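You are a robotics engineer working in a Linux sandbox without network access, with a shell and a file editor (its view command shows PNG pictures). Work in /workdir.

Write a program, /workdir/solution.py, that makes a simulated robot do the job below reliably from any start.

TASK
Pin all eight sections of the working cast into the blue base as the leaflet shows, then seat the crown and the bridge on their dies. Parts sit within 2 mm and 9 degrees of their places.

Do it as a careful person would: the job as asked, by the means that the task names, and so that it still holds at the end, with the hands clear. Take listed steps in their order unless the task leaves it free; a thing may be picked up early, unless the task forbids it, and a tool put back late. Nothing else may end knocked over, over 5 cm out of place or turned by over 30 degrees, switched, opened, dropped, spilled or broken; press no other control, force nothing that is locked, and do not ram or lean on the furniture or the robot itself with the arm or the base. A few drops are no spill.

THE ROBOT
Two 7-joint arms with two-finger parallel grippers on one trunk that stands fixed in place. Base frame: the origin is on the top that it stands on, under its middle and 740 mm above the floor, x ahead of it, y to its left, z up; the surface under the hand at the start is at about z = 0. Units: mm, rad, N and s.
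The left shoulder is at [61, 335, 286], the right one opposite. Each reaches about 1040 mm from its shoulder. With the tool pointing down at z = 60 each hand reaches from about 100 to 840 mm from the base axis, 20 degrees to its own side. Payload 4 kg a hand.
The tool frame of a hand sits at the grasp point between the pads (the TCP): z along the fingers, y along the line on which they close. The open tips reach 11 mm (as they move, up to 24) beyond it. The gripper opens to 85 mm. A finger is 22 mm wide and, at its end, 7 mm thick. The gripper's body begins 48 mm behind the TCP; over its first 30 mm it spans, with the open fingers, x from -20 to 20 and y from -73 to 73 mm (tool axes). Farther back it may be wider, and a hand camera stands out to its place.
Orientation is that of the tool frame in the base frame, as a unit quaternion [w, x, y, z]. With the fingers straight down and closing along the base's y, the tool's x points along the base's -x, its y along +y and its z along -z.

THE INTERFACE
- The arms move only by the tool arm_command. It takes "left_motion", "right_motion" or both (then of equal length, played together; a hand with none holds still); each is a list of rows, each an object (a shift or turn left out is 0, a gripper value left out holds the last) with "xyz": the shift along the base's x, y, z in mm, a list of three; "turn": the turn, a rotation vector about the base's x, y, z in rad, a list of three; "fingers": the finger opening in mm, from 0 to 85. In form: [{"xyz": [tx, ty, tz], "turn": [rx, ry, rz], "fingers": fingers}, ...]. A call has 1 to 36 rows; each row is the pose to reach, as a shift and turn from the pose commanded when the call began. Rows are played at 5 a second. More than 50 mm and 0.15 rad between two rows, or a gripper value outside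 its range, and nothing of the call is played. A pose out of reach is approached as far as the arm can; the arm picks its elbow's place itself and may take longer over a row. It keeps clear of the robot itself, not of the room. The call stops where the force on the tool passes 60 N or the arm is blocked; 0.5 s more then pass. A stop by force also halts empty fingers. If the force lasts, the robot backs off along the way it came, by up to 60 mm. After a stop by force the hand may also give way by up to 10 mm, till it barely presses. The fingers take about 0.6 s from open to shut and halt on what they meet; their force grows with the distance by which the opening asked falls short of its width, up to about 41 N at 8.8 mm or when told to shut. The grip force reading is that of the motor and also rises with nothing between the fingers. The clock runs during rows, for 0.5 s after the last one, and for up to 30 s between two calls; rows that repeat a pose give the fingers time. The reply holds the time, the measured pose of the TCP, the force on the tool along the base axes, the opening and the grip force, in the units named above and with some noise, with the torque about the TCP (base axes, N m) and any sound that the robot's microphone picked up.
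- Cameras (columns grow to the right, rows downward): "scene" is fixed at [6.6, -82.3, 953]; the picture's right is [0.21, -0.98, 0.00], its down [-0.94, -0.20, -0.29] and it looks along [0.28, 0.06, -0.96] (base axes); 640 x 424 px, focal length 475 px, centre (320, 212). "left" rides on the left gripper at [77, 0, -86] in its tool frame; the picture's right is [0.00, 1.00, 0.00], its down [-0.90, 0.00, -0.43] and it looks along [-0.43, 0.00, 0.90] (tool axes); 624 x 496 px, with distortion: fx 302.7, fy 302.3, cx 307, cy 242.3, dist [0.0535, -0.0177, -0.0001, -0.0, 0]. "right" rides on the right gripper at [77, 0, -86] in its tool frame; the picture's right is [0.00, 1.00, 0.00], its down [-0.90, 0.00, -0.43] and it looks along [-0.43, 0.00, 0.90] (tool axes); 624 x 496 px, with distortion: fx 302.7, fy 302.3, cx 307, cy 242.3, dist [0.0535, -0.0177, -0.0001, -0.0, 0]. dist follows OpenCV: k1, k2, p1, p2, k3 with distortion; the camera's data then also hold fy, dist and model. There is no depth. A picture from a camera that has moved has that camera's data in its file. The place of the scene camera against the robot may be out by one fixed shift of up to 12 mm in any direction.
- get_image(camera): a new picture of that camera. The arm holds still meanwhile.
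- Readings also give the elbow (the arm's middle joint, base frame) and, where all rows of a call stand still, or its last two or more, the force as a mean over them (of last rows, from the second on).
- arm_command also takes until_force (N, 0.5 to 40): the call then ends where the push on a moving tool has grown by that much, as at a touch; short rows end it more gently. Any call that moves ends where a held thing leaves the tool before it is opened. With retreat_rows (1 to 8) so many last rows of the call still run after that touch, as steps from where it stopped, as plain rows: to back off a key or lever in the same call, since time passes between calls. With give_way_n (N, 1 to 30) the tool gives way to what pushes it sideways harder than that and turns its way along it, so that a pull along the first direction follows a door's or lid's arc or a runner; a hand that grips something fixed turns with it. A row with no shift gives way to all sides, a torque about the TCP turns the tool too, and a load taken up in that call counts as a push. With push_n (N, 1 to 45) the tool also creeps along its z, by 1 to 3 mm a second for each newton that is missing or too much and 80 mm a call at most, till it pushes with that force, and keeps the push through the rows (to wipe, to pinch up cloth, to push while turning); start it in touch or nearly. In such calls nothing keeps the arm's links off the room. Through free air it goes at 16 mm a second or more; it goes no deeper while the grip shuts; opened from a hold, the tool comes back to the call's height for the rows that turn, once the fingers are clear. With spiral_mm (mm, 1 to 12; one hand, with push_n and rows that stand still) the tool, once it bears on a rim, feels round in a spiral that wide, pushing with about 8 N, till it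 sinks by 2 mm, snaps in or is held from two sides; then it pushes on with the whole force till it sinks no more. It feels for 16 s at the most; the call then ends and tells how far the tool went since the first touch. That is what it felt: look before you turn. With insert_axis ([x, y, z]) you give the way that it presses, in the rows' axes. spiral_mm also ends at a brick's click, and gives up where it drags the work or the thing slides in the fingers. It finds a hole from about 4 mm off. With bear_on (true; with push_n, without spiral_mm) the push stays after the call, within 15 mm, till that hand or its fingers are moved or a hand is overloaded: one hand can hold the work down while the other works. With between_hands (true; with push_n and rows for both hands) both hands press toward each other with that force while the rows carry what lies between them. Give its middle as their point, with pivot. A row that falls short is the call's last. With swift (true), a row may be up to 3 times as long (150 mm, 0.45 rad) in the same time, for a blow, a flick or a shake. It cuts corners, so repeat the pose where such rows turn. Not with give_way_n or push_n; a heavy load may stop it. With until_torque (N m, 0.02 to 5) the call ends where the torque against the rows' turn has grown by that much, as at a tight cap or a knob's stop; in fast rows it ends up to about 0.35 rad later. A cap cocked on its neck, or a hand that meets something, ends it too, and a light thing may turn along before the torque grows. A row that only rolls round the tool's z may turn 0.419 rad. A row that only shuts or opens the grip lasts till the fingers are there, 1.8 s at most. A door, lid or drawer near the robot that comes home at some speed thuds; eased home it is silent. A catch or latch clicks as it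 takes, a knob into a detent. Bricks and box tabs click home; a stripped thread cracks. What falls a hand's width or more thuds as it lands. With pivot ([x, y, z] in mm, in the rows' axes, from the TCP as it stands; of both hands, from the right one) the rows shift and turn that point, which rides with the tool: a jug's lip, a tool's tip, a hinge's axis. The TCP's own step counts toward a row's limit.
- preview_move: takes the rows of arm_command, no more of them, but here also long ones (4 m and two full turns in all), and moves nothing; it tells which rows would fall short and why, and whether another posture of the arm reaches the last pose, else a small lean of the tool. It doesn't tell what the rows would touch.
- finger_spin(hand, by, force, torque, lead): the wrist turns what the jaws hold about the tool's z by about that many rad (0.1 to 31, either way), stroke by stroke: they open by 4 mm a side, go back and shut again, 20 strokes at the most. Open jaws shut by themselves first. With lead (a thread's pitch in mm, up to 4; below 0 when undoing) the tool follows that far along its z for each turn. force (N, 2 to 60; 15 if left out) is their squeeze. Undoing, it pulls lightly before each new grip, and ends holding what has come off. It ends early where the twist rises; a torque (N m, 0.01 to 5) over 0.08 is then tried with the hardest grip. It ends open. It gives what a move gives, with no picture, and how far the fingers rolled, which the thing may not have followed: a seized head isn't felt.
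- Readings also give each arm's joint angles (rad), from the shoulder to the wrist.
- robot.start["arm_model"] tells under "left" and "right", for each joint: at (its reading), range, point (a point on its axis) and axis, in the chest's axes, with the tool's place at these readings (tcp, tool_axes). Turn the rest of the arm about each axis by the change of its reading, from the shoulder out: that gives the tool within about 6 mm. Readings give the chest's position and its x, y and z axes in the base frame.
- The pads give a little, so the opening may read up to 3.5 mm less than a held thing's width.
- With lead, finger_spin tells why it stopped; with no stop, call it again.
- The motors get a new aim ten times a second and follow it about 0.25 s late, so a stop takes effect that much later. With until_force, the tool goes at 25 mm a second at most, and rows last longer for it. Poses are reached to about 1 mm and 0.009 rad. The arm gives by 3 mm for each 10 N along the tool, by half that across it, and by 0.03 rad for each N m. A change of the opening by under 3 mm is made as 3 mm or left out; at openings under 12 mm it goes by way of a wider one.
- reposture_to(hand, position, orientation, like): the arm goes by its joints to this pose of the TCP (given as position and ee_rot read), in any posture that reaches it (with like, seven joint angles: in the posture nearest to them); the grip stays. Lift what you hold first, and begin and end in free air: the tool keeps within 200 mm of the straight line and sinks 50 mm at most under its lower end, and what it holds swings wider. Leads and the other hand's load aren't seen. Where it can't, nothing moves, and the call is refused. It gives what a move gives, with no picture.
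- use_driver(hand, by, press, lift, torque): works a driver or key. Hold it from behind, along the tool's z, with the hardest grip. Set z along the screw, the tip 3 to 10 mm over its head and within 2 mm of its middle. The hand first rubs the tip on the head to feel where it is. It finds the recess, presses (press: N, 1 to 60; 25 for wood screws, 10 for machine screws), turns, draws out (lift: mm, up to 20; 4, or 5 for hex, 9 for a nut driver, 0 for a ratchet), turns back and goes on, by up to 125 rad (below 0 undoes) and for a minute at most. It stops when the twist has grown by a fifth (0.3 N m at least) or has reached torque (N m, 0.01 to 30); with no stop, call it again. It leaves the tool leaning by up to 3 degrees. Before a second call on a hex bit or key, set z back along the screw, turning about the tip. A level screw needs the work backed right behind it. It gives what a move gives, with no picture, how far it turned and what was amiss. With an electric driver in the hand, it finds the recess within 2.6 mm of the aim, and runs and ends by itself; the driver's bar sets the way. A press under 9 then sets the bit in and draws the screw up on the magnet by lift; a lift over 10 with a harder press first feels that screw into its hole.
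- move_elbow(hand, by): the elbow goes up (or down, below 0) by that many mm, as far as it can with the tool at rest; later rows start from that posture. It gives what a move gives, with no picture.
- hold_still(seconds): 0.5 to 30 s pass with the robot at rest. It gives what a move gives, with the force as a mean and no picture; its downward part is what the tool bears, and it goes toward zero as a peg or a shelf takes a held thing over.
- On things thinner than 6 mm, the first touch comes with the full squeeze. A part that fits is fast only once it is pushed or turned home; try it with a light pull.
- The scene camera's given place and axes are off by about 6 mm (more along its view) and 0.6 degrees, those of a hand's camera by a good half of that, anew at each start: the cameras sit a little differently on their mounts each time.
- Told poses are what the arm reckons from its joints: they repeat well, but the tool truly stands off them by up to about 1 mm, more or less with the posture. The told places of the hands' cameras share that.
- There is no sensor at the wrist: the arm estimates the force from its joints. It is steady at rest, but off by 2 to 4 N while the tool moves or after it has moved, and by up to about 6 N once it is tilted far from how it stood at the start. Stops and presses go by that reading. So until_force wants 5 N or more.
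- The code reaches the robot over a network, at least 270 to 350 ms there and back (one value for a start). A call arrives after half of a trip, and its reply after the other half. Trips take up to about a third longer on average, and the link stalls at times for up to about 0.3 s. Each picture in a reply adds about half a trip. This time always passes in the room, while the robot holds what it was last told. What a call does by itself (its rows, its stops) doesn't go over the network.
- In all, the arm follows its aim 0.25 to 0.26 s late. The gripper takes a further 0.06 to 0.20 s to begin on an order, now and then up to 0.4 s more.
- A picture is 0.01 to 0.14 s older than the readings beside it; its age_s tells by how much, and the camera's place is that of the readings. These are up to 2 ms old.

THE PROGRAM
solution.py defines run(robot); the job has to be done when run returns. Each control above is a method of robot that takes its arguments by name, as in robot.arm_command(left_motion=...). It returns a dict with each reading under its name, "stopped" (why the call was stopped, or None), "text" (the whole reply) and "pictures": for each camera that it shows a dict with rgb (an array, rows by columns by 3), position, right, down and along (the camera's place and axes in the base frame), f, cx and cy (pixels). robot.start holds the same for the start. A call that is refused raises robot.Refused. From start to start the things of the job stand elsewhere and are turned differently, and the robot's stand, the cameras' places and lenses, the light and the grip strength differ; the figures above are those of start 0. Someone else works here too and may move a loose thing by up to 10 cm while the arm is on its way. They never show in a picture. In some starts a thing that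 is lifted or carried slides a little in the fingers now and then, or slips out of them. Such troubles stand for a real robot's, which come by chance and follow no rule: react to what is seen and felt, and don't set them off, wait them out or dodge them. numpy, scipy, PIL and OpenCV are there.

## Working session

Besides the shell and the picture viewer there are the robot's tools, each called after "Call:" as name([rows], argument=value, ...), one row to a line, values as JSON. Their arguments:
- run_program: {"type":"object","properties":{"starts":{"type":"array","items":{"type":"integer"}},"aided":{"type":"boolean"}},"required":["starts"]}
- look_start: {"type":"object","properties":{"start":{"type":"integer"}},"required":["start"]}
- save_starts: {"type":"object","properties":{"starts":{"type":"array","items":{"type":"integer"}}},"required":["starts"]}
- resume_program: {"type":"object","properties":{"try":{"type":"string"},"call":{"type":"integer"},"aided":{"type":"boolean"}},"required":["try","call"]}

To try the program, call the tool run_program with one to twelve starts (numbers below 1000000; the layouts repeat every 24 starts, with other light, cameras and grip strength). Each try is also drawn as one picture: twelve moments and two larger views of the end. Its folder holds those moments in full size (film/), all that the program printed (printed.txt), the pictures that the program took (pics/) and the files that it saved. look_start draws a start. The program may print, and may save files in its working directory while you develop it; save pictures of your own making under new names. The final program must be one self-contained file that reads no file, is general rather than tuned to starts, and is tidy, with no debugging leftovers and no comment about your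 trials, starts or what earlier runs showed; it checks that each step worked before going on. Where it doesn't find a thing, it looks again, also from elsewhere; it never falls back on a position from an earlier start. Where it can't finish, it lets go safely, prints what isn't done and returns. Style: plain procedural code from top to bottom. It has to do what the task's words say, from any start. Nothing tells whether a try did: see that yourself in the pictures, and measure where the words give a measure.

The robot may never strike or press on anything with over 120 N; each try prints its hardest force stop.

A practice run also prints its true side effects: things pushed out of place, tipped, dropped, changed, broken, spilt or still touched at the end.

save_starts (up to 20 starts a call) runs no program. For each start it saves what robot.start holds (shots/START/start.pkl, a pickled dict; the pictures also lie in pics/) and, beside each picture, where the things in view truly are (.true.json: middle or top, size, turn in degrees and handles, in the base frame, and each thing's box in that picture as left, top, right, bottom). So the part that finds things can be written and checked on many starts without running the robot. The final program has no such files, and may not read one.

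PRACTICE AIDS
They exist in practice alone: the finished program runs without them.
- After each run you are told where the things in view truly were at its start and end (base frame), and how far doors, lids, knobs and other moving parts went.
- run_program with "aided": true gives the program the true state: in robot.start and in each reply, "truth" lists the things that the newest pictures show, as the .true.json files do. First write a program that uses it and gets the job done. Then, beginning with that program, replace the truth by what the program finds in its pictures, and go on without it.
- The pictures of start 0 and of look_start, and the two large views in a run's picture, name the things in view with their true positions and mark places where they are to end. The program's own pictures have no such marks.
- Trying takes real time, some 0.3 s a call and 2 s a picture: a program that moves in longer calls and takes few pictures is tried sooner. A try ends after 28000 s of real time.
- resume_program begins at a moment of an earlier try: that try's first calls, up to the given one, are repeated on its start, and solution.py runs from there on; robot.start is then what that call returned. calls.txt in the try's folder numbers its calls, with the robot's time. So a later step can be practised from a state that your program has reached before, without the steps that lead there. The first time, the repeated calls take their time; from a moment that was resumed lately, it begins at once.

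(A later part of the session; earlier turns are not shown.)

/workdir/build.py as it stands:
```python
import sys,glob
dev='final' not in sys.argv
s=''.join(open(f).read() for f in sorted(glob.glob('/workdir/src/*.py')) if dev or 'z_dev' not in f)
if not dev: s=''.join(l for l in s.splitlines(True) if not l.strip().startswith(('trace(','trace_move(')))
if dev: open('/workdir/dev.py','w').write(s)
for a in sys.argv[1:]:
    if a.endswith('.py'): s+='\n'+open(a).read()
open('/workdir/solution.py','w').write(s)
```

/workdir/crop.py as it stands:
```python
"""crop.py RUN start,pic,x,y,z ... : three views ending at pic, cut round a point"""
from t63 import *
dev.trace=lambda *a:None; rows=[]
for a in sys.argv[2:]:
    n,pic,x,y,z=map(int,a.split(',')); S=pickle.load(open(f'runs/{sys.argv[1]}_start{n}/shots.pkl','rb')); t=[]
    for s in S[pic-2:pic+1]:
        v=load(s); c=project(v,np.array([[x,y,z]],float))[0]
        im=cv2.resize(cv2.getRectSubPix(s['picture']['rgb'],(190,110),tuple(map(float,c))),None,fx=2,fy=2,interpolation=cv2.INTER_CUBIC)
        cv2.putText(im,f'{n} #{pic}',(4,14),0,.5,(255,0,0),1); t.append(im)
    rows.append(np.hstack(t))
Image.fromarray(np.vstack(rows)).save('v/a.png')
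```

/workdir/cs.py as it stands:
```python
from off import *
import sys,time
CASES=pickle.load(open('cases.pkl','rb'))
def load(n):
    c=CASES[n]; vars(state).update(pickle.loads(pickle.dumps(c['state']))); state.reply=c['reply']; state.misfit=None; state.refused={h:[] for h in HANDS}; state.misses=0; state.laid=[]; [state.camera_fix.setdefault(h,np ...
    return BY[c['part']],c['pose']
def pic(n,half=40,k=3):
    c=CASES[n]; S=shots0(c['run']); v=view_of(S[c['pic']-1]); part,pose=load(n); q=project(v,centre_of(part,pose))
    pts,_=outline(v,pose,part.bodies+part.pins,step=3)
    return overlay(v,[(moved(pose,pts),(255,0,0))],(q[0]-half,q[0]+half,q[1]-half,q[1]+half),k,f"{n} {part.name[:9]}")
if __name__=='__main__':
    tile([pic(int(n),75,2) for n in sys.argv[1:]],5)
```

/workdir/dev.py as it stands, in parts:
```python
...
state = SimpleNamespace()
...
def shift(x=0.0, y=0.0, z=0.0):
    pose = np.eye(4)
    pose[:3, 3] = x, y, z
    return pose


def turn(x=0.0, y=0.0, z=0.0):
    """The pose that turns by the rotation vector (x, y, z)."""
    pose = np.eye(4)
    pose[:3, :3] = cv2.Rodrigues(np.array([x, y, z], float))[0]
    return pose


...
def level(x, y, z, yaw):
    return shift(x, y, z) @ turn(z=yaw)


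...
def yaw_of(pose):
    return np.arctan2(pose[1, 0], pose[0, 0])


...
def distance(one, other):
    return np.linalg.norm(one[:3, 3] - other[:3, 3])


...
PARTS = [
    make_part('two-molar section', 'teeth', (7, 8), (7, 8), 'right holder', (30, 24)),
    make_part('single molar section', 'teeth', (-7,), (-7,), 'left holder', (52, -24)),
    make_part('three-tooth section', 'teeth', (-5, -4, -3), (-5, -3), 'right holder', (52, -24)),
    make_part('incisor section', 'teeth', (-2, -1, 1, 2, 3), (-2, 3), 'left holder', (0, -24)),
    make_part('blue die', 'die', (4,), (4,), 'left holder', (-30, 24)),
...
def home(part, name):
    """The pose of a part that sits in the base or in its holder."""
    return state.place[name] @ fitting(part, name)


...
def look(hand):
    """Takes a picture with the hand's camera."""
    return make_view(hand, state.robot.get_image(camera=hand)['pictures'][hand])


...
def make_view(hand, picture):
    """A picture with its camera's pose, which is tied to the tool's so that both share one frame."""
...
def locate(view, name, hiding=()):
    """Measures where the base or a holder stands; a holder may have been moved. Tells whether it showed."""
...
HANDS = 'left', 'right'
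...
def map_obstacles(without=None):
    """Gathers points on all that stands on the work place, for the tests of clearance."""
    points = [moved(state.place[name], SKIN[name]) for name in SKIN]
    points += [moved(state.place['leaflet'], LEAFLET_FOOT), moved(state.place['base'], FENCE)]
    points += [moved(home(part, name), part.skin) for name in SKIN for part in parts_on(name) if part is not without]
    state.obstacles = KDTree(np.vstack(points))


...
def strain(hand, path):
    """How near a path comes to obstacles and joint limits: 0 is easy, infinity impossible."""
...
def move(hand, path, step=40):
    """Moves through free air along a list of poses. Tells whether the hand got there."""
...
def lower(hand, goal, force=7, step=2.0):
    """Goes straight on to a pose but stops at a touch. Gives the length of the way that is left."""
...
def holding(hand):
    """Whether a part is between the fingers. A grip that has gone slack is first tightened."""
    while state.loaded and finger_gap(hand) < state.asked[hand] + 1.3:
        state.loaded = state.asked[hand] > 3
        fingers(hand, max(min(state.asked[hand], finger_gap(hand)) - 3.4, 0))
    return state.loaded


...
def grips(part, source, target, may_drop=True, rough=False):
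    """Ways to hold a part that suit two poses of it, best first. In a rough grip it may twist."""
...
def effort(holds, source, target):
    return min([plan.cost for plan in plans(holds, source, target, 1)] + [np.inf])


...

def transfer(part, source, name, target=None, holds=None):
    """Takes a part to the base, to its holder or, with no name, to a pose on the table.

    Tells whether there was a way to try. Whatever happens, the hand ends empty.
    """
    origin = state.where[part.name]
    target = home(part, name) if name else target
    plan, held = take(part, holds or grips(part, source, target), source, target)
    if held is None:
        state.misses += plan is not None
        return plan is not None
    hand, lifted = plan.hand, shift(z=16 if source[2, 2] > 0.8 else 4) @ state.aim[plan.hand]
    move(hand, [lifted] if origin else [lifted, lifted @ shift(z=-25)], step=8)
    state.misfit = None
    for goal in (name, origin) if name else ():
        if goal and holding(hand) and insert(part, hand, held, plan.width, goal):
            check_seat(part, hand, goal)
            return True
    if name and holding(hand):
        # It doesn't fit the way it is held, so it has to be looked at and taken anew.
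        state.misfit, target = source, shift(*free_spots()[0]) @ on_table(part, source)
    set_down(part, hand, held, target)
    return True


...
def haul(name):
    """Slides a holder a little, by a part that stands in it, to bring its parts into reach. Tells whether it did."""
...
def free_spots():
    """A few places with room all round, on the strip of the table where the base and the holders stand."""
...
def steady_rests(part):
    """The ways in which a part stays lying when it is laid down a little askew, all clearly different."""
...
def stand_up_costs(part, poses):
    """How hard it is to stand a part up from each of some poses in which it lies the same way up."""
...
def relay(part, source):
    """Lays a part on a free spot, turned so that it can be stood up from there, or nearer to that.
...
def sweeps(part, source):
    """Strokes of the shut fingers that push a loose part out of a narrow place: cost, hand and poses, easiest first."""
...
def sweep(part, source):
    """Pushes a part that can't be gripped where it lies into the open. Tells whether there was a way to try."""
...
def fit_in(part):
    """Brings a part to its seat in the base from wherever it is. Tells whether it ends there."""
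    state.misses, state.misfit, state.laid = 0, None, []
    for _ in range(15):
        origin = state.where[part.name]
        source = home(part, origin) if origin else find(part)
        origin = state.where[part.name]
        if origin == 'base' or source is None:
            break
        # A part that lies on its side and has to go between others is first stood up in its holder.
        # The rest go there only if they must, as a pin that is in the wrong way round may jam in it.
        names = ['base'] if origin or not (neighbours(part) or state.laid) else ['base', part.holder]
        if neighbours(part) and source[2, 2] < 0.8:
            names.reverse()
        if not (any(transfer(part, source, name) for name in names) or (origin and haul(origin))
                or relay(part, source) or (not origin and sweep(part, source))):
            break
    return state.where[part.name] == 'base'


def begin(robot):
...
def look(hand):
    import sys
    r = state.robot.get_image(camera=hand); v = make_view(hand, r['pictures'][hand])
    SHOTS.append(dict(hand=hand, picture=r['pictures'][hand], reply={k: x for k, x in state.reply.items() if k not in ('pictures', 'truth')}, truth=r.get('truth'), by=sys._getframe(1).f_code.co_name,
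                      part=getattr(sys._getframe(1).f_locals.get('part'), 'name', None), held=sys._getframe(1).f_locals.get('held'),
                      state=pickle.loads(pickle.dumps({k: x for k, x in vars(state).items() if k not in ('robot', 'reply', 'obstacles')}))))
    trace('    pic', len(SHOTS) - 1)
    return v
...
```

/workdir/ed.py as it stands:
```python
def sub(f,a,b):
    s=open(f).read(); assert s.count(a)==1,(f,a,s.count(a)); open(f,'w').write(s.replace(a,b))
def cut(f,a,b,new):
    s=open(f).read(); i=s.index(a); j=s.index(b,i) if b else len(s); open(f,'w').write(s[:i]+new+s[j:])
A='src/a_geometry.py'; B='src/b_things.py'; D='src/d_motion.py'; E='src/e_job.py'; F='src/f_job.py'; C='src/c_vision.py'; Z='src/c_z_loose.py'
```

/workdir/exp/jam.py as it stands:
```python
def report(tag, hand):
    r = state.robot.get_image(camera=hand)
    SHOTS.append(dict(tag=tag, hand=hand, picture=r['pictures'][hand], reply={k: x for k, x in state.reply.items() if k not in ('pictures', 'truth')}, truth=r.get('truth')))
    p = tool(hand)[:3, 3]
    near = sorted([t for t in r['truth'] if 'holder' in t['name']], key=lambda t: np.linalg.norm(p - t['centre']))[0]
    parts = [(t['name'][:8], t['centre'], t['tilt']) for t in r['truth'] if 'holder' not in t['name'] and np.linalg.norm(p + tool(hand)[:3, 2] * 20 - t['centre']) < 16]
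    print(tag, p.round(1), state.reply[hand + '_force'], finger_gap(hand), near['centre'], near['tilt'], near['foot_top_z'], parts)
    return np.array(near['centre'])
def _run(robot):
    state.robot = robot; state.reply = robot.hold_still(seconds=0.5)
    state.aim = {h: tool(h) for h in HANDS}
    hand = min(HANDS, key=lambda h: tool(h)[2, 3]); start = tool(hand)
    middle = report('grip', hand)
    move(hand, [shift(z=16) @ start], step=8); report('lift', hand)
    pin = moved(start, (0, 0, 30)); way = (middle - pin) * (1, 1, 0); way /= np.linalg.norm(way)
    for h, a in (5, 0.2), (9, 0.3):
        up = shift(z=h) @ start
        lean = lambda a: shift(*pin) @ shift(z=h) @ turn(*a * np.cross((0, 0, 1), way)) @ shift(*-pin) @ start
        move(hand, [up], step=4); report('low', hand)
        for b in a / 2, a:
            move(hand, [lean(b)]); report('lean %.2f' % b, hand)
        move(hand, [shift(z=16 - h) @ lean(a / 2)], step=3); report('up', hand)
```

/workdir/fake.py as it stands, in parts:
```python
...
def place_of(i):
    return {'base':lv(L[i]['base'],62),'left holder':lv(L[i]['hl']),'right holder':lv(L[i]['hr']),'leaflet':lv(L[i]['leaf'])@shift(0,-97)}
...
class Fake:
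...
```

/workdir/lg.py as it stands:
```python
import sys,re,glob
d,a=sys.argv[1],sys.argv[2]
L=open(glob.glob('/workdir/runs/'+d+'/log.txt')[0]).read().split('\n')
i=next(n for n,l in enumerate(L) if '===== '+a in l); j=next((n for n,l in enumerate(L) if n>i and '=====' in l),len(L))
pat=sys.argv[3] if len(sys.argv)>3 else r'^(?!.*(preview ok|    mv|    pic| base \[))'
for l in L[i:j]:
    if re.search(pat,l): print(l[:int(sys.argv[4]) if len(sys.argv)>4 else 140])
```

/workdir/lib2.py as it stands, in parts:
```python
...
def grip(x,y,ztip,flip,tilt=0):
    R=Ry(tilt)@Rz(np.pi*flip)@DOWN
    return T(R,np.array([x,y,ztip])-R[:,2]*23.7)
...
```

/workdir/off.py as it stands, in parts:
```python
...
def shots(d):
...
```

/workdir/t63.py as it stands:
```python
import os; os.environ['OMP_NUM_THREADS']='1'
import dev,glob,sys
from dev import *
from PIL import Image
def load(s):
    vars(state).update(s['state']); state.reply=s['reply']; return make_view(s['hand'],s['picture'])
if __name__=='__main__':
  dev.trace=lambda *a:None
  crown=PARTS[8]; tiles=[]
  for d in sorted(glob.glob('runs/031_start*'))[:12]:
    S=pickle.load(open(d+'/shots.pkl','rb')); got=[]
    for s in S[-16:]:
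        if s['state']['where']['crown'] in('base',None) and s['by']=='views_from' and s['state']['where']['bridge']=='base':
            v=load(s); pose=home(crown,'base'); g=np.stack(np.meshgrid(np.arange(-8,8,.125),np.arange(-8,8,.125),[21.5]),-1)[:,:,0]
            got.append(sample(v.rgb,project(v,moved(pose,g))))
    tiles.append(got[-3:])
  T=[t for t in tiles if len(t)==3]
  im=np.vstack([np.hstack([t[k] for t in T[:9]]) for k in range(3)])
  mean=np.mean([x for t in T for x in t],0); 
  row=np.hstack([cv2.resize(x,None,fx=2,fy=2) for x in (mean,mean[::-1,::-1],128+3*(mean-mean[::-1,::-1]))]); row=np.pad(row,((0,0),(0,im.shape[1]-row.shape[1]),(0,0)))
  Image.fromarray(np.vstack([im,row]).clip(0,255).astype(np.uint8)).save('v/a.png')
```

Call:
resume_program(try="032_start84", call=303, aided=true)

```text
start 84: the program ran to its end; ended at 727 s after 20 calls; force stops 0; side effects: dies end is still touched; picture: runs/034_start84/film.png
truly, at the start (base frame, mm): incisor section middle [145.0, -59.0, 26.0], turned -69.0 degrees; single molar section middle [167.0, -106.0, 24.0], turned -69.0 degrees; blue-tipped die middle [182.0, -12.0, 23.0], turned -69.0 degrees; metal crown middle [204.0, -68.0, 32.0], turned -69.0 degrees; zirconia bridge middle [223.0, -327.0, 32.0], turned -9.0 degrees; toothless section middle [273.0, -336.0, 20.0], turned -9.0 degrees; three-tooth section middle [325.0, -344.0, 26.0], turned -9.0 degrees; red-tipped die middle [252.0, -283.0, 23.0], turned -9.0 degrees; two-molar section middle [311.0, -293.0, 24.0], turned -9.0 degrees; leaflet middle [422.0, -30.0, 133.0], turned -43.0 degrees; die hardener bottle middle [708.0, -197.0, 55.0], turned -51.0 degrees; die holder middle [277.0, -312.0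, 17.0], turned -9.0 degrees; die holder middle [171.0, -49.0, 17.0], turned -69.0 degrees
truly, at the end (base frame, mm): green-tipped die middle [130.0, -13.0, 23.0], turned -68.0 degrees; incisor section middle [146.0, -62.0, 26.0], turned -69.0 degrees; single molar section middle [166.0, -104.0, 45.0], turned 112.0 degrees; blue-tipped die middle [182.0, -16.0, 23.0], turned -70.0 degrees; metal crown middle [204.0, -72.0, 32.0], turned -69.0 degrees; zirconia bridge middle [223.0, -327.0, 32.0], turned -9.0 degrees; toothless section middle [273.0, -336.0, 20.0], turned -9.0 degrees; three-tooth section middle [325.0, -344.0, 26.0], turned -9.0 degrees; red-tipped die middle [252.0, -283.0, 23.0], turned -9.0 degrees; two-molar section middle [283.0, -186.0, 68.0], turned 42.0 degrees; die holder middle [171.0, -53.0, 17.0], turned -69.0 degrees; die holder middle [277.0, -312.0, 17.0], turned -9.0 degrees; leaflet middle [422.0, -30.0, 133.0], turned -43.0 degrees
grip [ 164.9 -105.2   45.1] [-3.1, 0.5, 3.4] 14.8 [171.0, -49.0, 17.0] 0 [0.0, 33.0] [('single m', [166.0, -106.0, 26.0], 3)]
lift [ 165.4 -105.4   59.8] [-1.3, -0.4, -2.4] 14.4 [171.0, -50.0, 25.0] 7 [-1.0, 51.0] [('single m', [166.0, -106.0, 42.0], 4)]
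low [ 165.4 -104.5   53.4] [-2.0, -2.0, 10.9] 14.4 [171.0, -52.0, 17.0] 0 [0.0, 33.0] [('single m', [166.0, -105.0, 35.0], 4)]
lean 0.10 [ 165.2 -100.8   51.3] [-1.5, 2.3, 14.8] 14.4 [171.0, -52.0, 17.0] 0 [0.0, 33.0] [('single m', [166.0, -103.0, 35.0], 12)]
lean 0.20 [165.5 -97.6  49.5] [-1.4, 4.5, 13.8] 14.4 [171.0, -52.0, 17.0] 0 [0.0, 33.0] [('single m', [166.0, -101.0, 34.0], 20)]
up [ 164.6 -106.    55.7] [-2.6, 0.5, 1.3] 14.4 [171.0, -53.0, 17.0] 0 [0.0, 33.0] [('single m', [165.0, -108.0, 40.0], 16)]
low [ 165.7 -105.6   53.9] [-2.0, -0.6, 0.2] 14.4 [171.0, -53.0, 17.0] 0 [0.0, 33.0] [('single m', [166.0, -106.0, 38.0], 10)]
lean 0.15 [ 165.2 -100.5   53.8] [-2.1, -1.0, 1.3] 14.4 [171.0, -53.0, 17.0] 0 [0.0, 33.0] [('single m', [166.0, -104.0, 38.0], 18)]
lean 0.30 [165.8 -96.4  53. ] [-1.6, 0.9, 0.7] 14.4 [171.0, -53.0, 17.0] 0 [0.0, 33.0] [('single m', [166.0, -101.0, 38.0], 27)]
up [ 165.4 -100.9   60.8] [-5.3, 0.7, 0.8] 14.4 [171.0, -53.0, 17.0] 0 [0.0, 33.0] [('single m', [166.0, -104.0, 45.0], 18)]
```

```bash
cd /workdir && python - <<'E'
s=open('exp/jam.py').read()
i=s.index('    pin = moved')
s=s[:i]+'''    for n in range(3):
        left = lower(hand, shift(z=2) @ start, force=6, step=2); report('low %.1f' % left, hand)
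        move(hand, [shift(z=16) @ start], step=8); report('up', hand)
'''
open('exp/jam.py','w').write(s)
E
python build.py exp/jam.py
```

```text
(no output)
```

Call:
resume_program(try="033_start90", call=551, aided=true)

```text
start 90: the program ran to its end; ended at 1286 s after 16 calls; force stops 0; side effects: dies end is still touched; picture: runs/035_start90/film.png
truly, at the start (base frame, mm): green-tipped die middle [235.0, 474.0, 23.0], turned -76.0 degrees; incisor section middle [245.0, 423.0, 26.0], turned -76.0 degrees; single molar section middle [261.0, 373.0, 24.0], turned -76.0 degrees; blue-tipped die middle [287.0, 465.0, 23.0], turned -76.0 degrees; metal crown middle [302.0, 406.0, 32.0], turned -76.0 degrees; zirconia bridge middle [220.0, 112.0, 32.0], turned -120.0 degrees; three-tooth section middle [168.0, 23.0, 26.0], turned -120.0 degrees; red-tipped die middle [251.0, 70.0, 23.0], turned -120.0 degrees; two-molar section middle [220.0, 18.0, 24.0], turned -120.0 degrees; leaflet middle [477.0, 187.0, 133.0], turned -81.0 degrees; die holder middle [215.0, 56.0, 17.0], turned -120.0 degrees; die hardener bottle middle [562.0, -140.0, 55.0], turned -96.0 degrees; die holder middle [271.0, 430.0, 17.0], turned -76.0 degrees; dowel pins box middle [542.0, -270.0, 25.0], turned -87.0 degrees
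truly, at the end (base frame, mm): green-tipped die middle [235.0, 518.0, 23.0], turned -76.0 degrees; incisor section middle [244.0, 467.0, 26.0], turned -76.0 degrees; single molar section middle [258.0, 416.0, 42.0], turned 104.0 degrees; blue-tipped die middle [287.0, 507.0, 23.0], turned -77.0 degrees; metal crown middle [301.0, 449.0, 32.0], turned -76.0 degrees; zirconia bridge middle [220.0, 112.0, 32.0], turned -120.0 degrees; three-tooth section middle [168.0, 23.0, 26.0], turned -120.0 degrees; red-tipped die middle [251.0, 70.0, 23.0], turned -120.0 degrees; two-molar section middle [269.0, 168.0, 68.0], turned -3.0 degrees; die holder middle [271.0, 473.0, 17.0], turned -77.0 degrees; leaflet middle [477.0, 187.0, 133.0], turned -81.0 degrees; die holder middle [215.0, 56.0, 17.0], turned -120.0 degrees
grip [262.8 417.7  45.8] [1.3, -0.4, 1.0] 11.2 [271.0, 473.0, 17.0] 0 [0.0, 33.0] [('single m', [258.0, 417.0, 27.0], 3)]
lift [262.8 417.9  61.2] [1.3, 0.8, 0.1] 11.2 [271.0, 473.0, 17.0] 0 [0.0, 33.0] [('single m', [258.0, 417.0, 42.0], 3)]
low 0.1 [262.9 417.7  47.9] [4.1, -1.4, -1.2] 11.2 [271.0, 473.0, 17.0] 0 [0.0, 33.0] [('single m', [258.0, 417.0, 29.0], 3)]
up [263.  417.5  61.4] [2.0, 0.6, -0.5] 11.2 [271.0, 473.0, 17.0] 0 [0.0, 33.0] [('single m', [258.0, 416.0, 42.0], 3)]
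low -0.1 [263.  417.8  47.7] [0.6, 0.0, 1.3] 11.2 [271.0, 473.0, 17.0] 0 [0.0, 33.0] [('single m', [259.0, 417.0, 29.0], 3)]
up [263.1 417.8  62.3] [0.9, -0.3, 0.7] 11.2 [271.0, 473.0, 17.0] 0 [0.0, 33.0] [('single m', [259.0, 417.0, 43.0], 3)]
low 0.1 [262.8 417.5  47.9] [2.6, -0.8, -2.1] 11.2 [271.0, 473.0, 17.0] 0 [0.0, 33.0] [('single m', [258.0, 416.0, 28.0], 3)]
up [262.5 417.7  61.8] [1.9, -0.2, -1.2] 11.2 [271.0, 473.0, 17.0] 0 [0.0, 33.0] [('single m', [258.0, 416.0, 42.0], 3)]
```

Call:
resume_program(try="033_start97", call=631, aided=true)

```text
start 97: the program ran to its end; ended at 1397 s after 16 calls; force stops 0; side effects: dies gap is still touched; picture: runs/036_start97/film.png
truly, at the start (base frame, mm): green-tipped die middle [185.0, 392.0, 23.0], turned -54.0 degrees; incisor section middle [213.0, 348.0, 26.0], turned -54.0 degrees; single molar section middle [246.0, 308.0, 24.0], turned -54.0 degrees; blue-tipped die middle [237.0, 403.0, 23.0], turned -54.0 degrees; metal crown middle [272.0, 354.0, 32.0], turned -54.0 degrees; zirconia bridge middle [105.0, 54.0, 32.0], turned -96.0 degrees; toothless section middle [99.0, 3.0, 20.0], turned -96.0 degrees; three-tooth section middle [94.0, -49.0, 26.0], turned -96.0 degrees; red-tipped die middle [150.0, 28.0, 23.0], turned -96.0 degrees; two-molar section middle [144.0, -32.0, 24.0], turned -96.0 degrees; leaflet middle [495.0, 172.0, 133.0], turned -94.0 degrees; die hardener bottle middle [562.0, -140.0, 55.0], turned -96.0 degrees; die holder middle [123.0, 1.0, 17.0], turned -96.0 degrees; dowel pins box middle [542.0, -270.0, 25.0], turned -87.0 degrees; die holder middle [235.0, 365.0, 17.0], turned -54.0 degrees
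truly, at the end (base frame, mm): green-tipped die middle [185.0, 393.0, 23.0], turned -54.0 degrees; incisor section middle [221.0, 196.0, 70.0], turned -82.0 degrees; single molar section middle [263.0, 231.0, 68.0], turned -177.0 degrees; zirconia bridge middle [128.0, 81.0, 32.0], turned -91.0 degrees; toothless section middle [126.0, 30.0, 39.0], turned 90.0 degrees; three-tooth section middle [234.0, 223.0, 70.0], turned -150.0 degrees; red-tipped die middle [175.0, 59.0, 23.0], turned -91.0 degrees; die holder middle [151.0, 30.0, 17.0], turned -91.0 degrees; die holder middle [234.0, 365.0, 17.0], turned -54.0 degrees; leaflet middle [495.0, 172.0, 133.0], turned -94.0 degrees
grip [122.2  31.3  47.4] [1.6, -0.2, 3.1] 14.3 [151.0, 29.0, 17.0] 0 [0.0, 33.0] [('toothles', [126.0, 30.0, 22.0], 8)]
lift [122.5  31.4  63.6] [2.0, -1.2, -2.8] 14.8 [152.0, 29.0, 30.0] 4 [10.0, 51.0] [('toothles', [126.0, 30.0, 38.0], 8)]
low -0.0 [122.   30.7  49.4] [1.9, -2.3, -0.1] 14.8 [151.0, 29.0, 17.0] 0 [0.0, 33.0] [('toothles', [126.0, 29.0, 24.0], 7)]
up [122.6  31.7  62.8] [1.0, 0.0, -2.1] 14.8 [151.0, 30.0, 17.0] 0 [0.0, 33.0] [('toothles', [126.0, 30.0, 37.0], 7)]
low 0.1 [122.3  31.4  49.5] [-1.1, 0.6, -0.7] 14.8 [151.0, 30.0, 17.0] 0 [0.0, 33.0] [('toothles', [126.0, 30.0, 25.0], 7)]
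up [122.3  31.5  63.1] [0.7, 1.3, -1.8] 14.8 [151.0, 30.0, 17.0] 0 [0.0, 33.0] [('toothles', [126.0, 30.0, 38.0], 7)]
low 0.1 [122.5  30.9  49.5] [1.8, -1.5, 1.1] 14.8 [151.0, 29.0, 17.0] 0 [0.0, 33.0] [('toothles', [126.0, 30.0, 25.0], 7)]
up [122.2  31.5  63.8] [0.2, 0.4, 0.1] 14.8 [151.0, 30.0, 17.0] 0 [0.0, 33.0] [('toothles', [126.0, 30.0, 39.0], 7)]
```

```bash
cd /workdir && cat off.py | head -30 && cat > t72.py <<'E'
from off import *
import dev
for exp,run,n,name,holder in (('034_start84','032_start84',52,'single molar section','left holder'),('035_start90','033_start90',100,'single molar section','left holder'),('036_start97','033_start97',109,'toothless section','right holder')):
    S0=pickle.load(open(f'runs/{run}/shots.pkl','rb')); S=pickle.load(open(f'runs/{exp}/shots.pkl','rb'))
    for s in S:
        if not s['tag'].startswith(('lift','up')): continue
        vars(state).update(pickle.loads(pickle.dumps(S0[n]['state']))); state.reply=s['reply']; state.where[name]=None
        out=[]; dev.trace=lambda *a: out.append(a)
        v=make_view(s['hand'],s['picture']); ok=locate(v,holder)
        print(exp,s['tag'],ok,*out[-1][2:])
E
OMP_NUM_THREADS=1 python t72.py
```

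```text
from dev import *
import glob
KEY={'two-molar section':'two-molar','single molar section':'single molar','three-tooth section':'three-tooth','incisor section':'incisor','blue die':'blue-tipped','toothless section':'toothless','green die':'green-tipped','red die':'red-tipped','bridge':'bridge','crown':'crown'}
BY={p.name:p for p in PARTS}
def tr(s,name): return next((t for t in s['truth'] or [] if KEY[name] in t['name']),None)
def shots0(d): return pickle.load(open(glob.glob('/workdir/runs/'+d+'*/shots.pkl')[0] if '/' not in d else d+'/shots.pkl','rb'))
def shots(d):
    A=shots0(d)
    if 'mount' in A[0]['state']: return A
    M={};D={}
    for hand in HANDS:
        T=[];C=[]
        for s in A:
            if s['hand']==hand: state.reply=s['reply']; T.append(tool(hand)); C.append(camera_pose(s['picture']))
        if not T: continue
        X=np.array([np.c_[t[:3,:3],np.eye(3)] for t in T]); Y=np.array([(c-t)[:3,3] for t,c in zip(T,C)])-X[:,:,:3]@[76.8,0,-86]
        x=np.linalg.lstsq(np.vstack([X.reshape(-1,6),np.eye(6)[:3]*2]),np.r_[Y.ravel(),0,0,0],rcond=None)[0]
        M[hand]=shift(*(x[:3]+[76.8,0,-86])); M[hand][:3,:3]=Rotation.from_matrix([t[:3,:3].T@c[:3,:3] for t,c in zip(T,C)]).mean().as_matrix(); D[hand]=x[3:]
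    for s in A:
        s['state']['mount']=M
        for h in s['state'].get('base',{}): s['state']['base'][h]=shift(*-D[h])@s['state']['base'][h]
    return A
def view_of(s):
    vars(state).update(pickle.loads(pickle.dumps(s['state']))); state.reply=s['reply']; return make_view(s['hand'],s['picture'])
def overlay(v,items,box=None,k=3,tag=''):
    im=cv2.resize(v.rgb.astype(np.uint8),None,fx=k,fy=k,interpolation=cv2.INTER_CUBIC)
    for pts,col in items:
        for q in project(v,pts) if len(pts) else []: cv2.circle(im,tuple(((q+.5)*k-.5).round().astype(int).tolist()),1 if k>2 else 0,col,-1)
    if box is not None:
        im=cv2.copyMakeBorder(im,600,600,600,600,cv2.BORDER_CONSTANT); x0,y0=int(box[0]*k)+600,int(box[2]*k)+600
034_start84 lift False [-0.03  1.43  0.  ] 0.05 0.26 0.16
034_start84 up True [ 3.78 -1.12  0.  ] 0.24 0.26 0.47
034_start84 up True [ 3.85 -1.02  0.01] -0.2 0.17 0.5
035_start90 lift False [-0.66 -0.22  0.01] 0.19 0.39 0.39
035_start90 up False [-0.31 -0.09  0.  ] 0.09 0.42 0.4
035_start90 up False [-0.48 -0.37  0.  ] 0.03 0.43 0.43
035_start90 up False [-0.56 -0.5   0.  ] 0.09 0.38 0.38
036_start97 lift False [-1.48 -0.54 -0.  ] 1.33 0.38 0.03
036_start97 up True [-1.6   0.08  0.01] 0.96 0.66 0.04
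036_start97 up True [-1.23  0.01  0.02] 0.95 0.73 0.04
036_start97 up True [-1.11 -0.04  0.02] 0.99 0.74 0.04
```

```bash
cd /workdir && mkdir -p old/src_ctx10 && cp src/*.py old/src_ctx10/ && python - <<'E'
from ed import *
sub(F,'''def transfer(part, source, name, target=None, holds=None):''','''def work_free(part, hand):
    """Frees a pin that may stand crooked in its holder. A holder that comes along drops off when it is set down."""
    start = state.aim[hand]
    for _ in range(3):
        move(hand, [shift(z=16) @ start], step=8)
        if locate(look(hand), part.holder) or not holding(hand):
            return
        lower(hand, shift(z=2) @ start)


def transfer(part, source, name, target=None, holds=None):''')
sub(F,'''    move(hand, [lifted] if origin else''','''    if state.misses and part.pins and distance(source, home(part, part.holder)) < 8 and source[2, 2] > 0.8:
        work_free(part, hand)
    move(hand, [lifted] if origin else''')
sub(F,'''        if not (any(transfer(part, source, name) for name in names) or (origin and haul(origin))
                or relay(part, source) or (not origin and sweep(part, source))):
            break
''','''        refusals = sum(map(len, state.refused.values()))
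        tried = (any(transfer(part, source, name) for name in names) or (origin and haul(origin))
                 or relay(part, source) or (not origin and sweep(part, source)))
        if not tried and refusals == sum(map(len, state.refused.values())):
            break
''')
E
python build.py && OMP_NUM_THREADS=1 timeout 560 python mkcases.py 033 | grep -E "033_start(98|93|92)"
```

```text
217 033_start92 two-molar section [279.   46.9   7.1] [ 0.01  0.98 -0.18] 24
218 033_start92 two-molar section [293.6 -19.9   6.8] [ 0.    0.99 -0.15] 32
219 033_start92 two-molar section [268.9 168.4  79.6] [-0.    0.01  1.  ] 46
220 033_start92 crown [351.5 332.2   3.6] [-0. -0. -1.] 98
221 033_start92 crown [344.6 418.1   3.2] [ 0.   -0.01 -1.  ] 114
222 033_start92 crown [ 337.3 -149.2    3.2] [-0.  0. -1.] 142
223 033_start92 crown [ 162.7 -135.1    3.3] [-0. -0. -1.] 150
224 033_start92 crown [ 333.3 -180.6    3.3] [-0.  0. -1.] 173
225 033_start92 crown [291.4  58.1   5.8] [ 0.03  0.99 -0.16] 181
226 033_start92 crown [ 329.3 -185.     3.5] [-0.   -0.01  1.  ] 209
227 033_start93 two-molar section [ 272.1 -371.6   25.3] [ 0.    0.99 -0.17] 24
228 033_start93 two-molar section [236.6 180.8   6.8] [-0.    0.99 -0.16] 32
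229 033_start93 single molar section [ 48.1 -58.7   7. ] [ 0.01  0.99 -0.17] 45
230 033_start93 single molar section [335.3 121.1   7.1] [-0.04 -0.99 -0.15] 53
231 033_start93 single molar section [304.3  82.3   5.6] [ 1.    0.   -0.02] 61
260 033_start98 two-molar section [ 270.5 -309.7   39.7] [0. 0. 1.] 24
261 033_start98 two-molar section [ 269.1 -232.3   79.4] [ 0.   -0.03  1.  ] 38
262 033_start98 single molar section [ 184.3 -232.2    5.5] [-1.   -0.04 -0.  ] 51
263 033_start98 single molar section [157.3 103.5   7. ] [ 0.03  0.99 -0.15] 59
264 033_start98 single molar section [236.5 187.5   6.9] [-0.01 -0.99 -0.14] 75
265 033_start98 single molar section [ 263.4 -169.9   79.3] [-0.01  0.03  1.  ] 89
266 033_start98 incisor section [ 142.7 -136.4   27.5] [-0.11  0.96 -0.25] 113
```

```bash
cd /workdir && OMP_NUM_THREADS=1 python crop.py 033 98,113,143,-136,27 93,61,304,82,6 && cat > t73.py <<'E'
from cs import *
import dev
part,src=load(266)
print({k:(v[:3,3].round(),round(np.degrees(yaw_of(v)))) for k,v in state.place.items()}, state.where)
for rough in False,True:
    for tgt in (src,):
        H=grips(part,src,tgt,may_drop=False,rough=rough); print(rough,len(H),[(round(h.cost,1),round(h.width,1),(src@h.grip)[:3,2].round(1),[round(strain(hd,[src@h.grip@turn(z=f)]),1) for hd in HANDS for f in (0,np.pi)]) for h in H[:8]])
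print(len(sweeps(part,src)))
E
OMP_NUM_THREADS=1 python t73.py
```

```text
{'base': (array([ 253., -200.,   62.]), -90), 'leaflet': (array([ 345., -215.,    0.]), -84), 'right holder': (array([ 245., -368.,    0.]), -87), 'left holder': (array([ 139., -131.,    0.]), -115)} {'two-molar section': 'base', 'single molar section': 'base', 'three-tooth section': 'base', 'incisor section': None, 'blue die': 'left holder', 'toothless section': 'right holder', 'green die': 'left holder', 'red die': 'right holder', 'crown': 'left holder', 'bridge': 'right holder'}
False 15 [(np.float64(3.4), np.float64(49.3), array([-0.1,  0. , -1. ]), [0.0, np.float64(0.7), inf, inf]), (np.float64(3.6), np.float64(49.3), array([-0.1, -0.1, -1. ]), [np.float64(0.0), np.float64(0.5), np.float64(0.5), np.float64(0.0)]), (np.float64(3.7), np.float64(49.3), array([-0.1,  0.2, -1. ]), [0.0, np.float64(0.7), inf, inf]), (np.float64(4.0), np.float64(49.3), array([-0.1, -0.3, -1. ]), [np.float64(0.1), np.float64(0.1), np.float64(0.8), np.float64(0.1)]), (np.float64(4.0), np.float64(49.3), array([-0.1,  0.3, -1. ]), [0.0, np.float64(0.8), inf, inf]), (np.float64(4.4), np.float64(49.3), array([-0. ,  0.4, -0.9]), [np.float64(0.3), np.float64(1.1), inf, inf]), (np.float64(4.5), np.float64(49.3), array([-0.1, -0.4, -0.9]), [np.float64(0.2), np.float64(0.2), np.float64(1.0), np.float64(0.2)]), (np.float64(4.8), np.float64(49.3), array([-0. ,  0.5, -0.8]), [inf, inf, inf, inf])]
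True 69 [(np.float64(3.4), np.float64(49.3), array([-0.1,  0. , -1. ]), [0.0, np.float64(0.7), inf, inf]), (np.float64(3.6), np.float64(49.3), array([-0.1, -0.1, -1. ]), [np.float64(0.0), np.float64(0.5), np.float64(0.5), np.float64(0.0)]), (np.float64(3.7), np.float64(49.3), array([-0.1,  0.2, -1. ]), [0.0, np.float64(0.7), inf, inf]), (np.float64(4.0), np.float64(49.3), array([-0.1, -0.3, -1. ]), [np.float64(0.1), np.float64(0.1), np.float64(0.8), np.float64(0.1)]), (np.float64(4.0), np.float64(49.3), array([-0.1,  0.3, -1. ]), [0.0, np.float64(0.8), inf, inf]), (np.float64(4.4), np.float64(49.3), array([-0. ,  0.4, -0.9]), [np.float64(0.3), np.float64(1.1), inf, inf]), (np.float64(4.5), np.float64(49.3), array([-0.1, -0.4, -0.9]), [np.float64(0.2), np.float64(0.2), np.float64(1.0), np.float64(0.2)]), (np.float64(4.8), np.float64(49.3), array([-0. ,  0.5, -0.8]), [inf, inf, inf, inf])]
0
```

View /workdir/v/a.png

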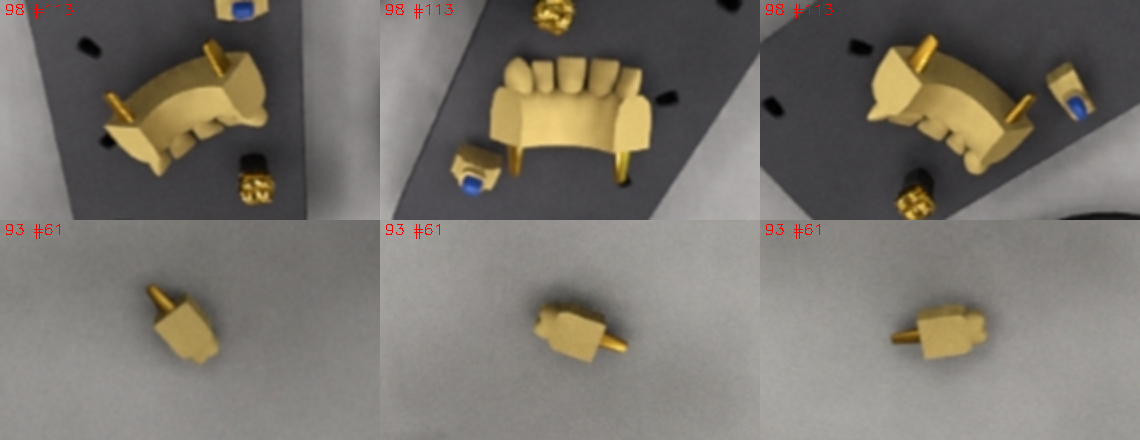

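```bash
cd /workdir && cat > t73.py <<'E'
from cs import *
import dev
part,src=load(266)
map_obstacles(without=part)
ways=steady_rests(part); print([w[2,:3].round(2) for w in ways]); print(np.round(free_spots()))
frames=[level(*spot,yaw) for spot in free_spots() for yaw in np.radians(range(0,360,45))]
for w in ways:
    for name in 'base',part.holder:
        target=home(part,name); H=grips(part,frames[0]@w,target)
        H2=[h for h in H if any(np.isfinite(strain(hand,[target@h.grip@turn(z=f)])) for hand in HANDS for f in (0,np.pi))]
        print(w[2,:3].round(1),name,len(H),len(H2),[(round(h.cost,1),round(h.width),(target@h.grip)[:3,2].round(1).tolist()) for h in H[:4]], min([effort(H2,f@w,target) for f in frames]))
print(state.camera_fix.keys(), state.hauled)
E
OMP_NUM_THREADS=1 python t73.py; python lg.py 033_start98 'incisor' '^(?!.*(preview ok|    mv|    pic| base \[|locate|sitting))' 200 | head -12
```

```text
[array([ 0.03, -0.27, -0.96]), array([ 0.06, -0.98, -0.17]), array([-0.18,  0.95, -0.24])]
[[332. 240.   0.]
 [333. 120.   0.]
 [232. 180.   0.]
 [213.  -0.   0.]
 [153.  99.   0.]]
[ 0.  -0.3 -1. ] base 0 0 [] inf
[ 0.  -0.3 -1. ] left holder 0 0 [] inf
[ 0.1 -1.  -0.2] base 5 1 [(np.float64(6.4), 49, [0.9, 0.2, -0.4]), (np.float64(6.5), 49, [0.8, 0.1, -0.6]), (np.float64(6.6), 49, [0.7, 0.1, -0.7]), (np.float64(6.8), 49, [0.6, 0.1, -0.8])] inf
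[ 0.1 -1.  -0.2] left holder 5 0 [(np.float64(6.3), 49, [0.8, -0.3, -0.4]), (np.float64(6.3), 49, [0.6, -0.2, -0.8]), (np.float64(6.4), 49, [0.5, -0.2, -0.8]), (np.float64(6.4), 49, [0.8, -0.3, -0.6])] inf
[-0.2  1.  -0.2] base 0 0 [] inf
[-0.2  1.  -0.2] left holder 4 0 [(np.float64(6.7), 49, [-0.6, 0.2, -0.8]), (np.float64(6.7), 49, [-0.7, 0.3, -0.7]), (np.float64(7.0), 49, [-0.8, 0.3, -0.6]), (np.float64(7.1), 49, [-0.8, 0.3, -0.4])] inf
dict_keys(['left', 'right']) ['right holder']
1522.4 ===== incisor section
1522.4 plan 2.74 left [ 0.  0. -1.] [ 0.38 -4.41 25.83] 19.2 0.0
1549.7 HOOK [ 179. -172.  136.]
1560.6 LOST [ 224.42 -203.8     0.  ]
1585.7 spot [ 153.03 -137.78   22.98] 0.73
1585.7 spot [ 123.03 -134.78   22.98] 0.67
1585.7 preview left hand would fall short: row 7, 8, 9 (row 7: joint 6, 7 at its end (1 is at the shoulder); short by 2.0 mm and 1.012 rad; another posture of the arm reaches the last pose)
1624.7 LOOSE 0.69 (array([ 142.7, -136.4,   27.5]), 104, -2)
1624.7 GAVE UP
Traceback (most recent call last):
  File "solution.py", line 1830, in run
    _run(robot)
```

```bash
cd /workdir && cat t61.py; cat fake.py | head -60; ls /tmp/*.txt v/*.txt 2>/dev/null
```

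```text
"""For every part and way of lying in the open: the chain of moves planned."""
from fake import *
def one(a):
    lay,k,i,yaw=a
    begin(Fake()); state.place=place_of(lay); state.camera_fix={h:np.zeros(6) for h in HANDS}; part=PARTS[k]; dev.trace=lambda *a:None
    for p in PARTS[:k]: state.where[p.name]='base'
    state.where[part.name]=None; map_obstacles(); W=steady_rests(part); state.misses,state.misfit,state.laid=0,None,[]
    if i>=len(W): return
    t=time.time(); src=level(*free_spots()[int(yaw)%3],yaw)@W[i]; o=f'{lay} {part.name[:7]} {i} {src[2,:3].round(1)}'; box={}
    def transfer(part,source,name,target=None,holds=None):
        nonlocal o
        target=home(part,name) if name else target
        w=plans(holds or grips(part,source,target),source,target)
        if not w: return False
        q=w[0]; state.busy=q.hand; box['to']=name
        ln=[np.degrees(np.arccos(-(p@q.grip)[2,2])) for p in (source,target)]
        o+=f" >{(name or '')[:1]}{q.hand[0]}{q.cost:.0f} w{q.width:.0f} lean{ln[0]:.0f}/{ln[1]:.0f} roll{np.degrees(np.arcsin(abs((target@q.grip)[2,1]))):.0f}"
        if not name: o+=f" h{moved(target,part.whole)[:,2].min():.0f}"; box['t']=target
        return True
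    dev.transfer=transfer
    for k in range(6):
        names=['base'] if not (neighbours(part) or state.laid) else ['base',part.holder]
        if neighbours(part) and src[2,2]<.8: names.reverse()
        if not (any(transfer(part,src,nm) for nm in names) or relay(part,src)): o+=' STUCK'; break
        if box['to']: break
        src=state.laid[-1]; o+=f" tip{np.degrees(angle(src,box['t'])):.0f} => {int(np.argmax([w[2,:3]@src[2,:3] for w in W]))} |"
    else: o+=' LOOP'
    return o.replace('[ ','[').replace('  ',' ').replace('  ',' ')+f' {time.time()-t:.0f}s'
if __name__=='__main__':
    import multiprocessing as mp
    for r in mp.Pool(2).imap(one,[(int(sys.argv[1]),k,i) for k in map(int,sys.argv[2:]) for i in range(6)]):
        if r: print(r,flush=True)
"""Offline run of the whole job's planning with a kinematic stand-in for the robot and no vision."""
import os; os.environ['OMP_NUM_THREADS']='1'
import dev,sys
from dev import *
L=pickle.load(open('layouts.pkl','rb')); D0=pickle.load(open('shots/0/start.pkl','rb'))
lv=lambda p,z=0: level(p[0],p[1],z,np.radians(p[2]))
def place_of(i):
    return {'base':lv(L[i]['base'],62),'left holder':lv(L[i]['hl']),'right holder':lv(L[i]['hr']),'leaflet':lv(L[i]['leaf'])@shift(0,-97)}
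def rooms(pl):
    state.place=pl; o=[]
    for n in HOLDERS:
        rim=moved(pl[n],HOLDER); sk=moved(pl[n],SKIN[n]); x,y,_=moved(inverse(pl['leaflet']),sk).T
        o+=[min(np.hypot(*(sk-(60,s*330,0)).T[:2]).min() for s in(1,-1)),np.hypot(*sk.T[:2]).min(),np.maximum(-y,np.abs(x)-210).min(),np.hypot(*(sk-pl['base'][:3,3]).T[:2]).min()]
    return np.reshape(o,(2,4)).min(0)
def random_place(seed):
    g=np.random.default_rng(seed); b=lv(L[g.integers(24)]['base'],0)
    while 1:
        pl={'base':at_height(b,62),'left holder':b@lv((-g.uniform(70,238),g.uniform(-143,50),g.uniform(-40,40))),'right holder':b@lv((g.uniform(70,238),g.uniform(-143,50),g.uniform(-40,40))),
            'leaflet':b@lv((g.uniform(-100,70),g.uniform(160,265),g.uniform(-13,13)))@shift(0,-97)}
        if (rooms(pl)>ROOMS).all() and KDTree(moved(pl['left holder'],SKIN['left holder'])).query(moved(pl['right holder'],SKIN['right holder']))[0].min()>10: return pl
ROOMS=np.min([rooms(place_of(i)) for i in range(24)],0)
NOTES=[]
class Fake:
    class Refused(Exception): pass
    def __init__(s): s.r=dict(D0); s.start=s.r; s.r.update(stopped=None,text='')
    def put(s,hand,p):
        s.r=dict(s.r); s.r[hand+'_position']=p[:3,3].copy(); s.r[hand+'_ee_rot']=np.roll(Rotation.from_matrix(p[:3,:3]).as_quat(),1); return s.r
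    def poses(s,kw):
        hand='left' if 'left_motion' in kw else 'right'; a=state.aim[hand]; P=[]
        for r in kw[hand+'_motion']:
            p=turn(*r['turn'])@a; p[:3,3]=a[:3,3]+r['xyz']; P.append(p)
        return hand,a,P
    def bad(s,hand,a,P):
        lim=state.limits[hand]; b=solve_arm(hand,a)
        for n,p in enumerate(P):
            for q in steps_to(a,p,40):
                j=solve_arm(hand,q)
                if j is None or (j<lim[:,0]-.02).any() or (j>lim[:,1]+.02).any() or (b is not None and np.abs(j-b).max()>2): return n+1,'joint'
                balls=moved(q,GUARD_BALLS[:,:3]); b=j
                for one,other,radius in robot_rods(hand):
                    rod=np.subtract(other,one); ne=one+np.clip((balls-one)@rod/(rod@rod),0,1)[:,None]*rod
                    if np.min(np.linalg.norm(balls-ne,axis=1)-radius-GUARD_BALLS[:,3])<-4: return n+1,'body'
            a=p
    def arm_command(s,**kw):
        hand,a,P=s.poses(kw); b=s.bad(hand,a,P)
        if b and a[2,3]<300: NOTES.append(f'!{b[1]}:{sys._getframe(3).f_code.co_name}')
        if hasattr(state,'obstacles'):
            c=min(np.min(state.obstacles.query(moved(p,HAND_BALLS[:,:3]))[0]-HAND_BALLS[:,3]) for p in P)
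            if c<-1 and sys._getframe(3).f_code.co_name!='haul': NOTES.append(f'!hit{c:.0f}:{sys._getframe(3).f_code.co_name}')
        return s.put(hand,P[-1])
    def preview_move(s,**kw):
        b=s.bad(*s.poses(kw)); return {'text':f'fall short: row {b[0]} ({b[1]})' if b else 'ok'}
    def reposture_to(s,hand,position,orientation,like):
        p=shift(*position); p[:3,:3]=Rotation.from_quat(np.roll(orientation,-1)).as_matrix(); return s.put(hand,p)
def patch():
    dev.look=lambda hand: SimpleNamespace(tool=tool(hand),hand=hand)
    dev.locate=lambda *a:True; dev.fit_held=lambda v,p,h:h; dev.sitting=lambda *a:1; dev.views_round=lambda *a,**k:[]
    dev.holding=lambda h:state.loaded; dev.finger_gap=lambda h:state.asked[h]+3.4*state.loaded
    dev.calibrate=lambda h:(state.camera_fix.update({h:np.zeros(6)}),setattr(state,'busy',h)); dev.fit_loose=lambda v,p,s,d:(s,1); dev.trace_move=lambda *a:None
    def tr(*a):
v/fake1.txt
v/t59.txt
```

```bash
cd /workdir && cat > t74.py <<'E'
"""Per layout and part: cheapest stand-up for each way of lying."""
from fake import *
def one(lay):
    begin(Fake()); state.place=place_of(lay); state.camera_fix={h:np.zeros(6) for h in HANDS}; dev.trace=lambda *a:None; o=f'{lay:2} b{state.place["base"][:2,3].round()} '
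    for part in PARTS:
        state.where[part.name]=None; map_obstacles(); frames=[level(*spot,yaw) for spot in free_spots()[:3] for yaw in np.radians(range(0,360,45))]
        c=[stand_up_costs(part,[f@w for f in frames]).min() for w in WAYS[part.name] if w[2,2]>-.8 and (part.kind!='cap' or w[2,2]<.8)]
        o+=f' {part.name[:5]} '+('%.0f'%min(c) if c and min(c)<99 else 'XX')
        state.where[part.name]='base'
    return o
WAYS={p.name:steady_rests(p) for p in PARTS}
if __name__=='__main__':
    import multiprocessing as mp
    for r in mp.Pool(2).imap(one,range(24)): print(r,flush=True)
E
timeout 575 python t74.py | tee v/t74.txt
```

```text
 0 b[254. -98.]  two-m 4 singl 5 three 5 incis 7 blue  6 tooth 6 green 5 red d 5 crown 5 bridg 7
 1 b[254. 194.]  two-m 4 singl 5 three 5 incis 7 blue  6 tooth 5 green 5 red d 5 crown 5 bridg 9
 2 b[ 252. -198.]  two-m 4 singl 5 three 6 incis XX blue  6 tooth 6 green 5 red d 5 crown 5 bridg 9
 3 b[ 196. -154.]  two-m 4 singl 5 three 6 incis 7 blue  6 tooth 6 green 5 red d 6 crown 5 bridg XX
 4 b[ 250. -176.]  two-m 5 singl 5 three 6 incis 8 blue  7 tooth 6 green 6 red d 5 crown 5 bridg 6
 5 b[ 254. -176.]  two-m 5 singl 5 three 5 incis 8 blue  6 tooth 6 green 5 red d 5 crown 5 bridg XX
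 6 b[ 255. -100.]  two-m 4 singl 5 three 5 incis 7 blue  6 tooth 5 green 5 red d 5 crown 5 bridg 6
 7 b[ 253. -174.]  two-m 5 singl 5 three 6 incis 8 blue  6 tooth 5 green XX red d 5 crown 5 bridg 6
 8 b[ 255. -202.]  two-m 4 singl 5 three 5 incis 8 blue  6 tooth 5 green 5 red d 5 crown 5 bridg XX
 9 b[ 256. -206.]  two-m 5 singl 5 three 5 incis 7 blue  6 tooth 6 green 5 red d 5 crown 5 bridg XX
```

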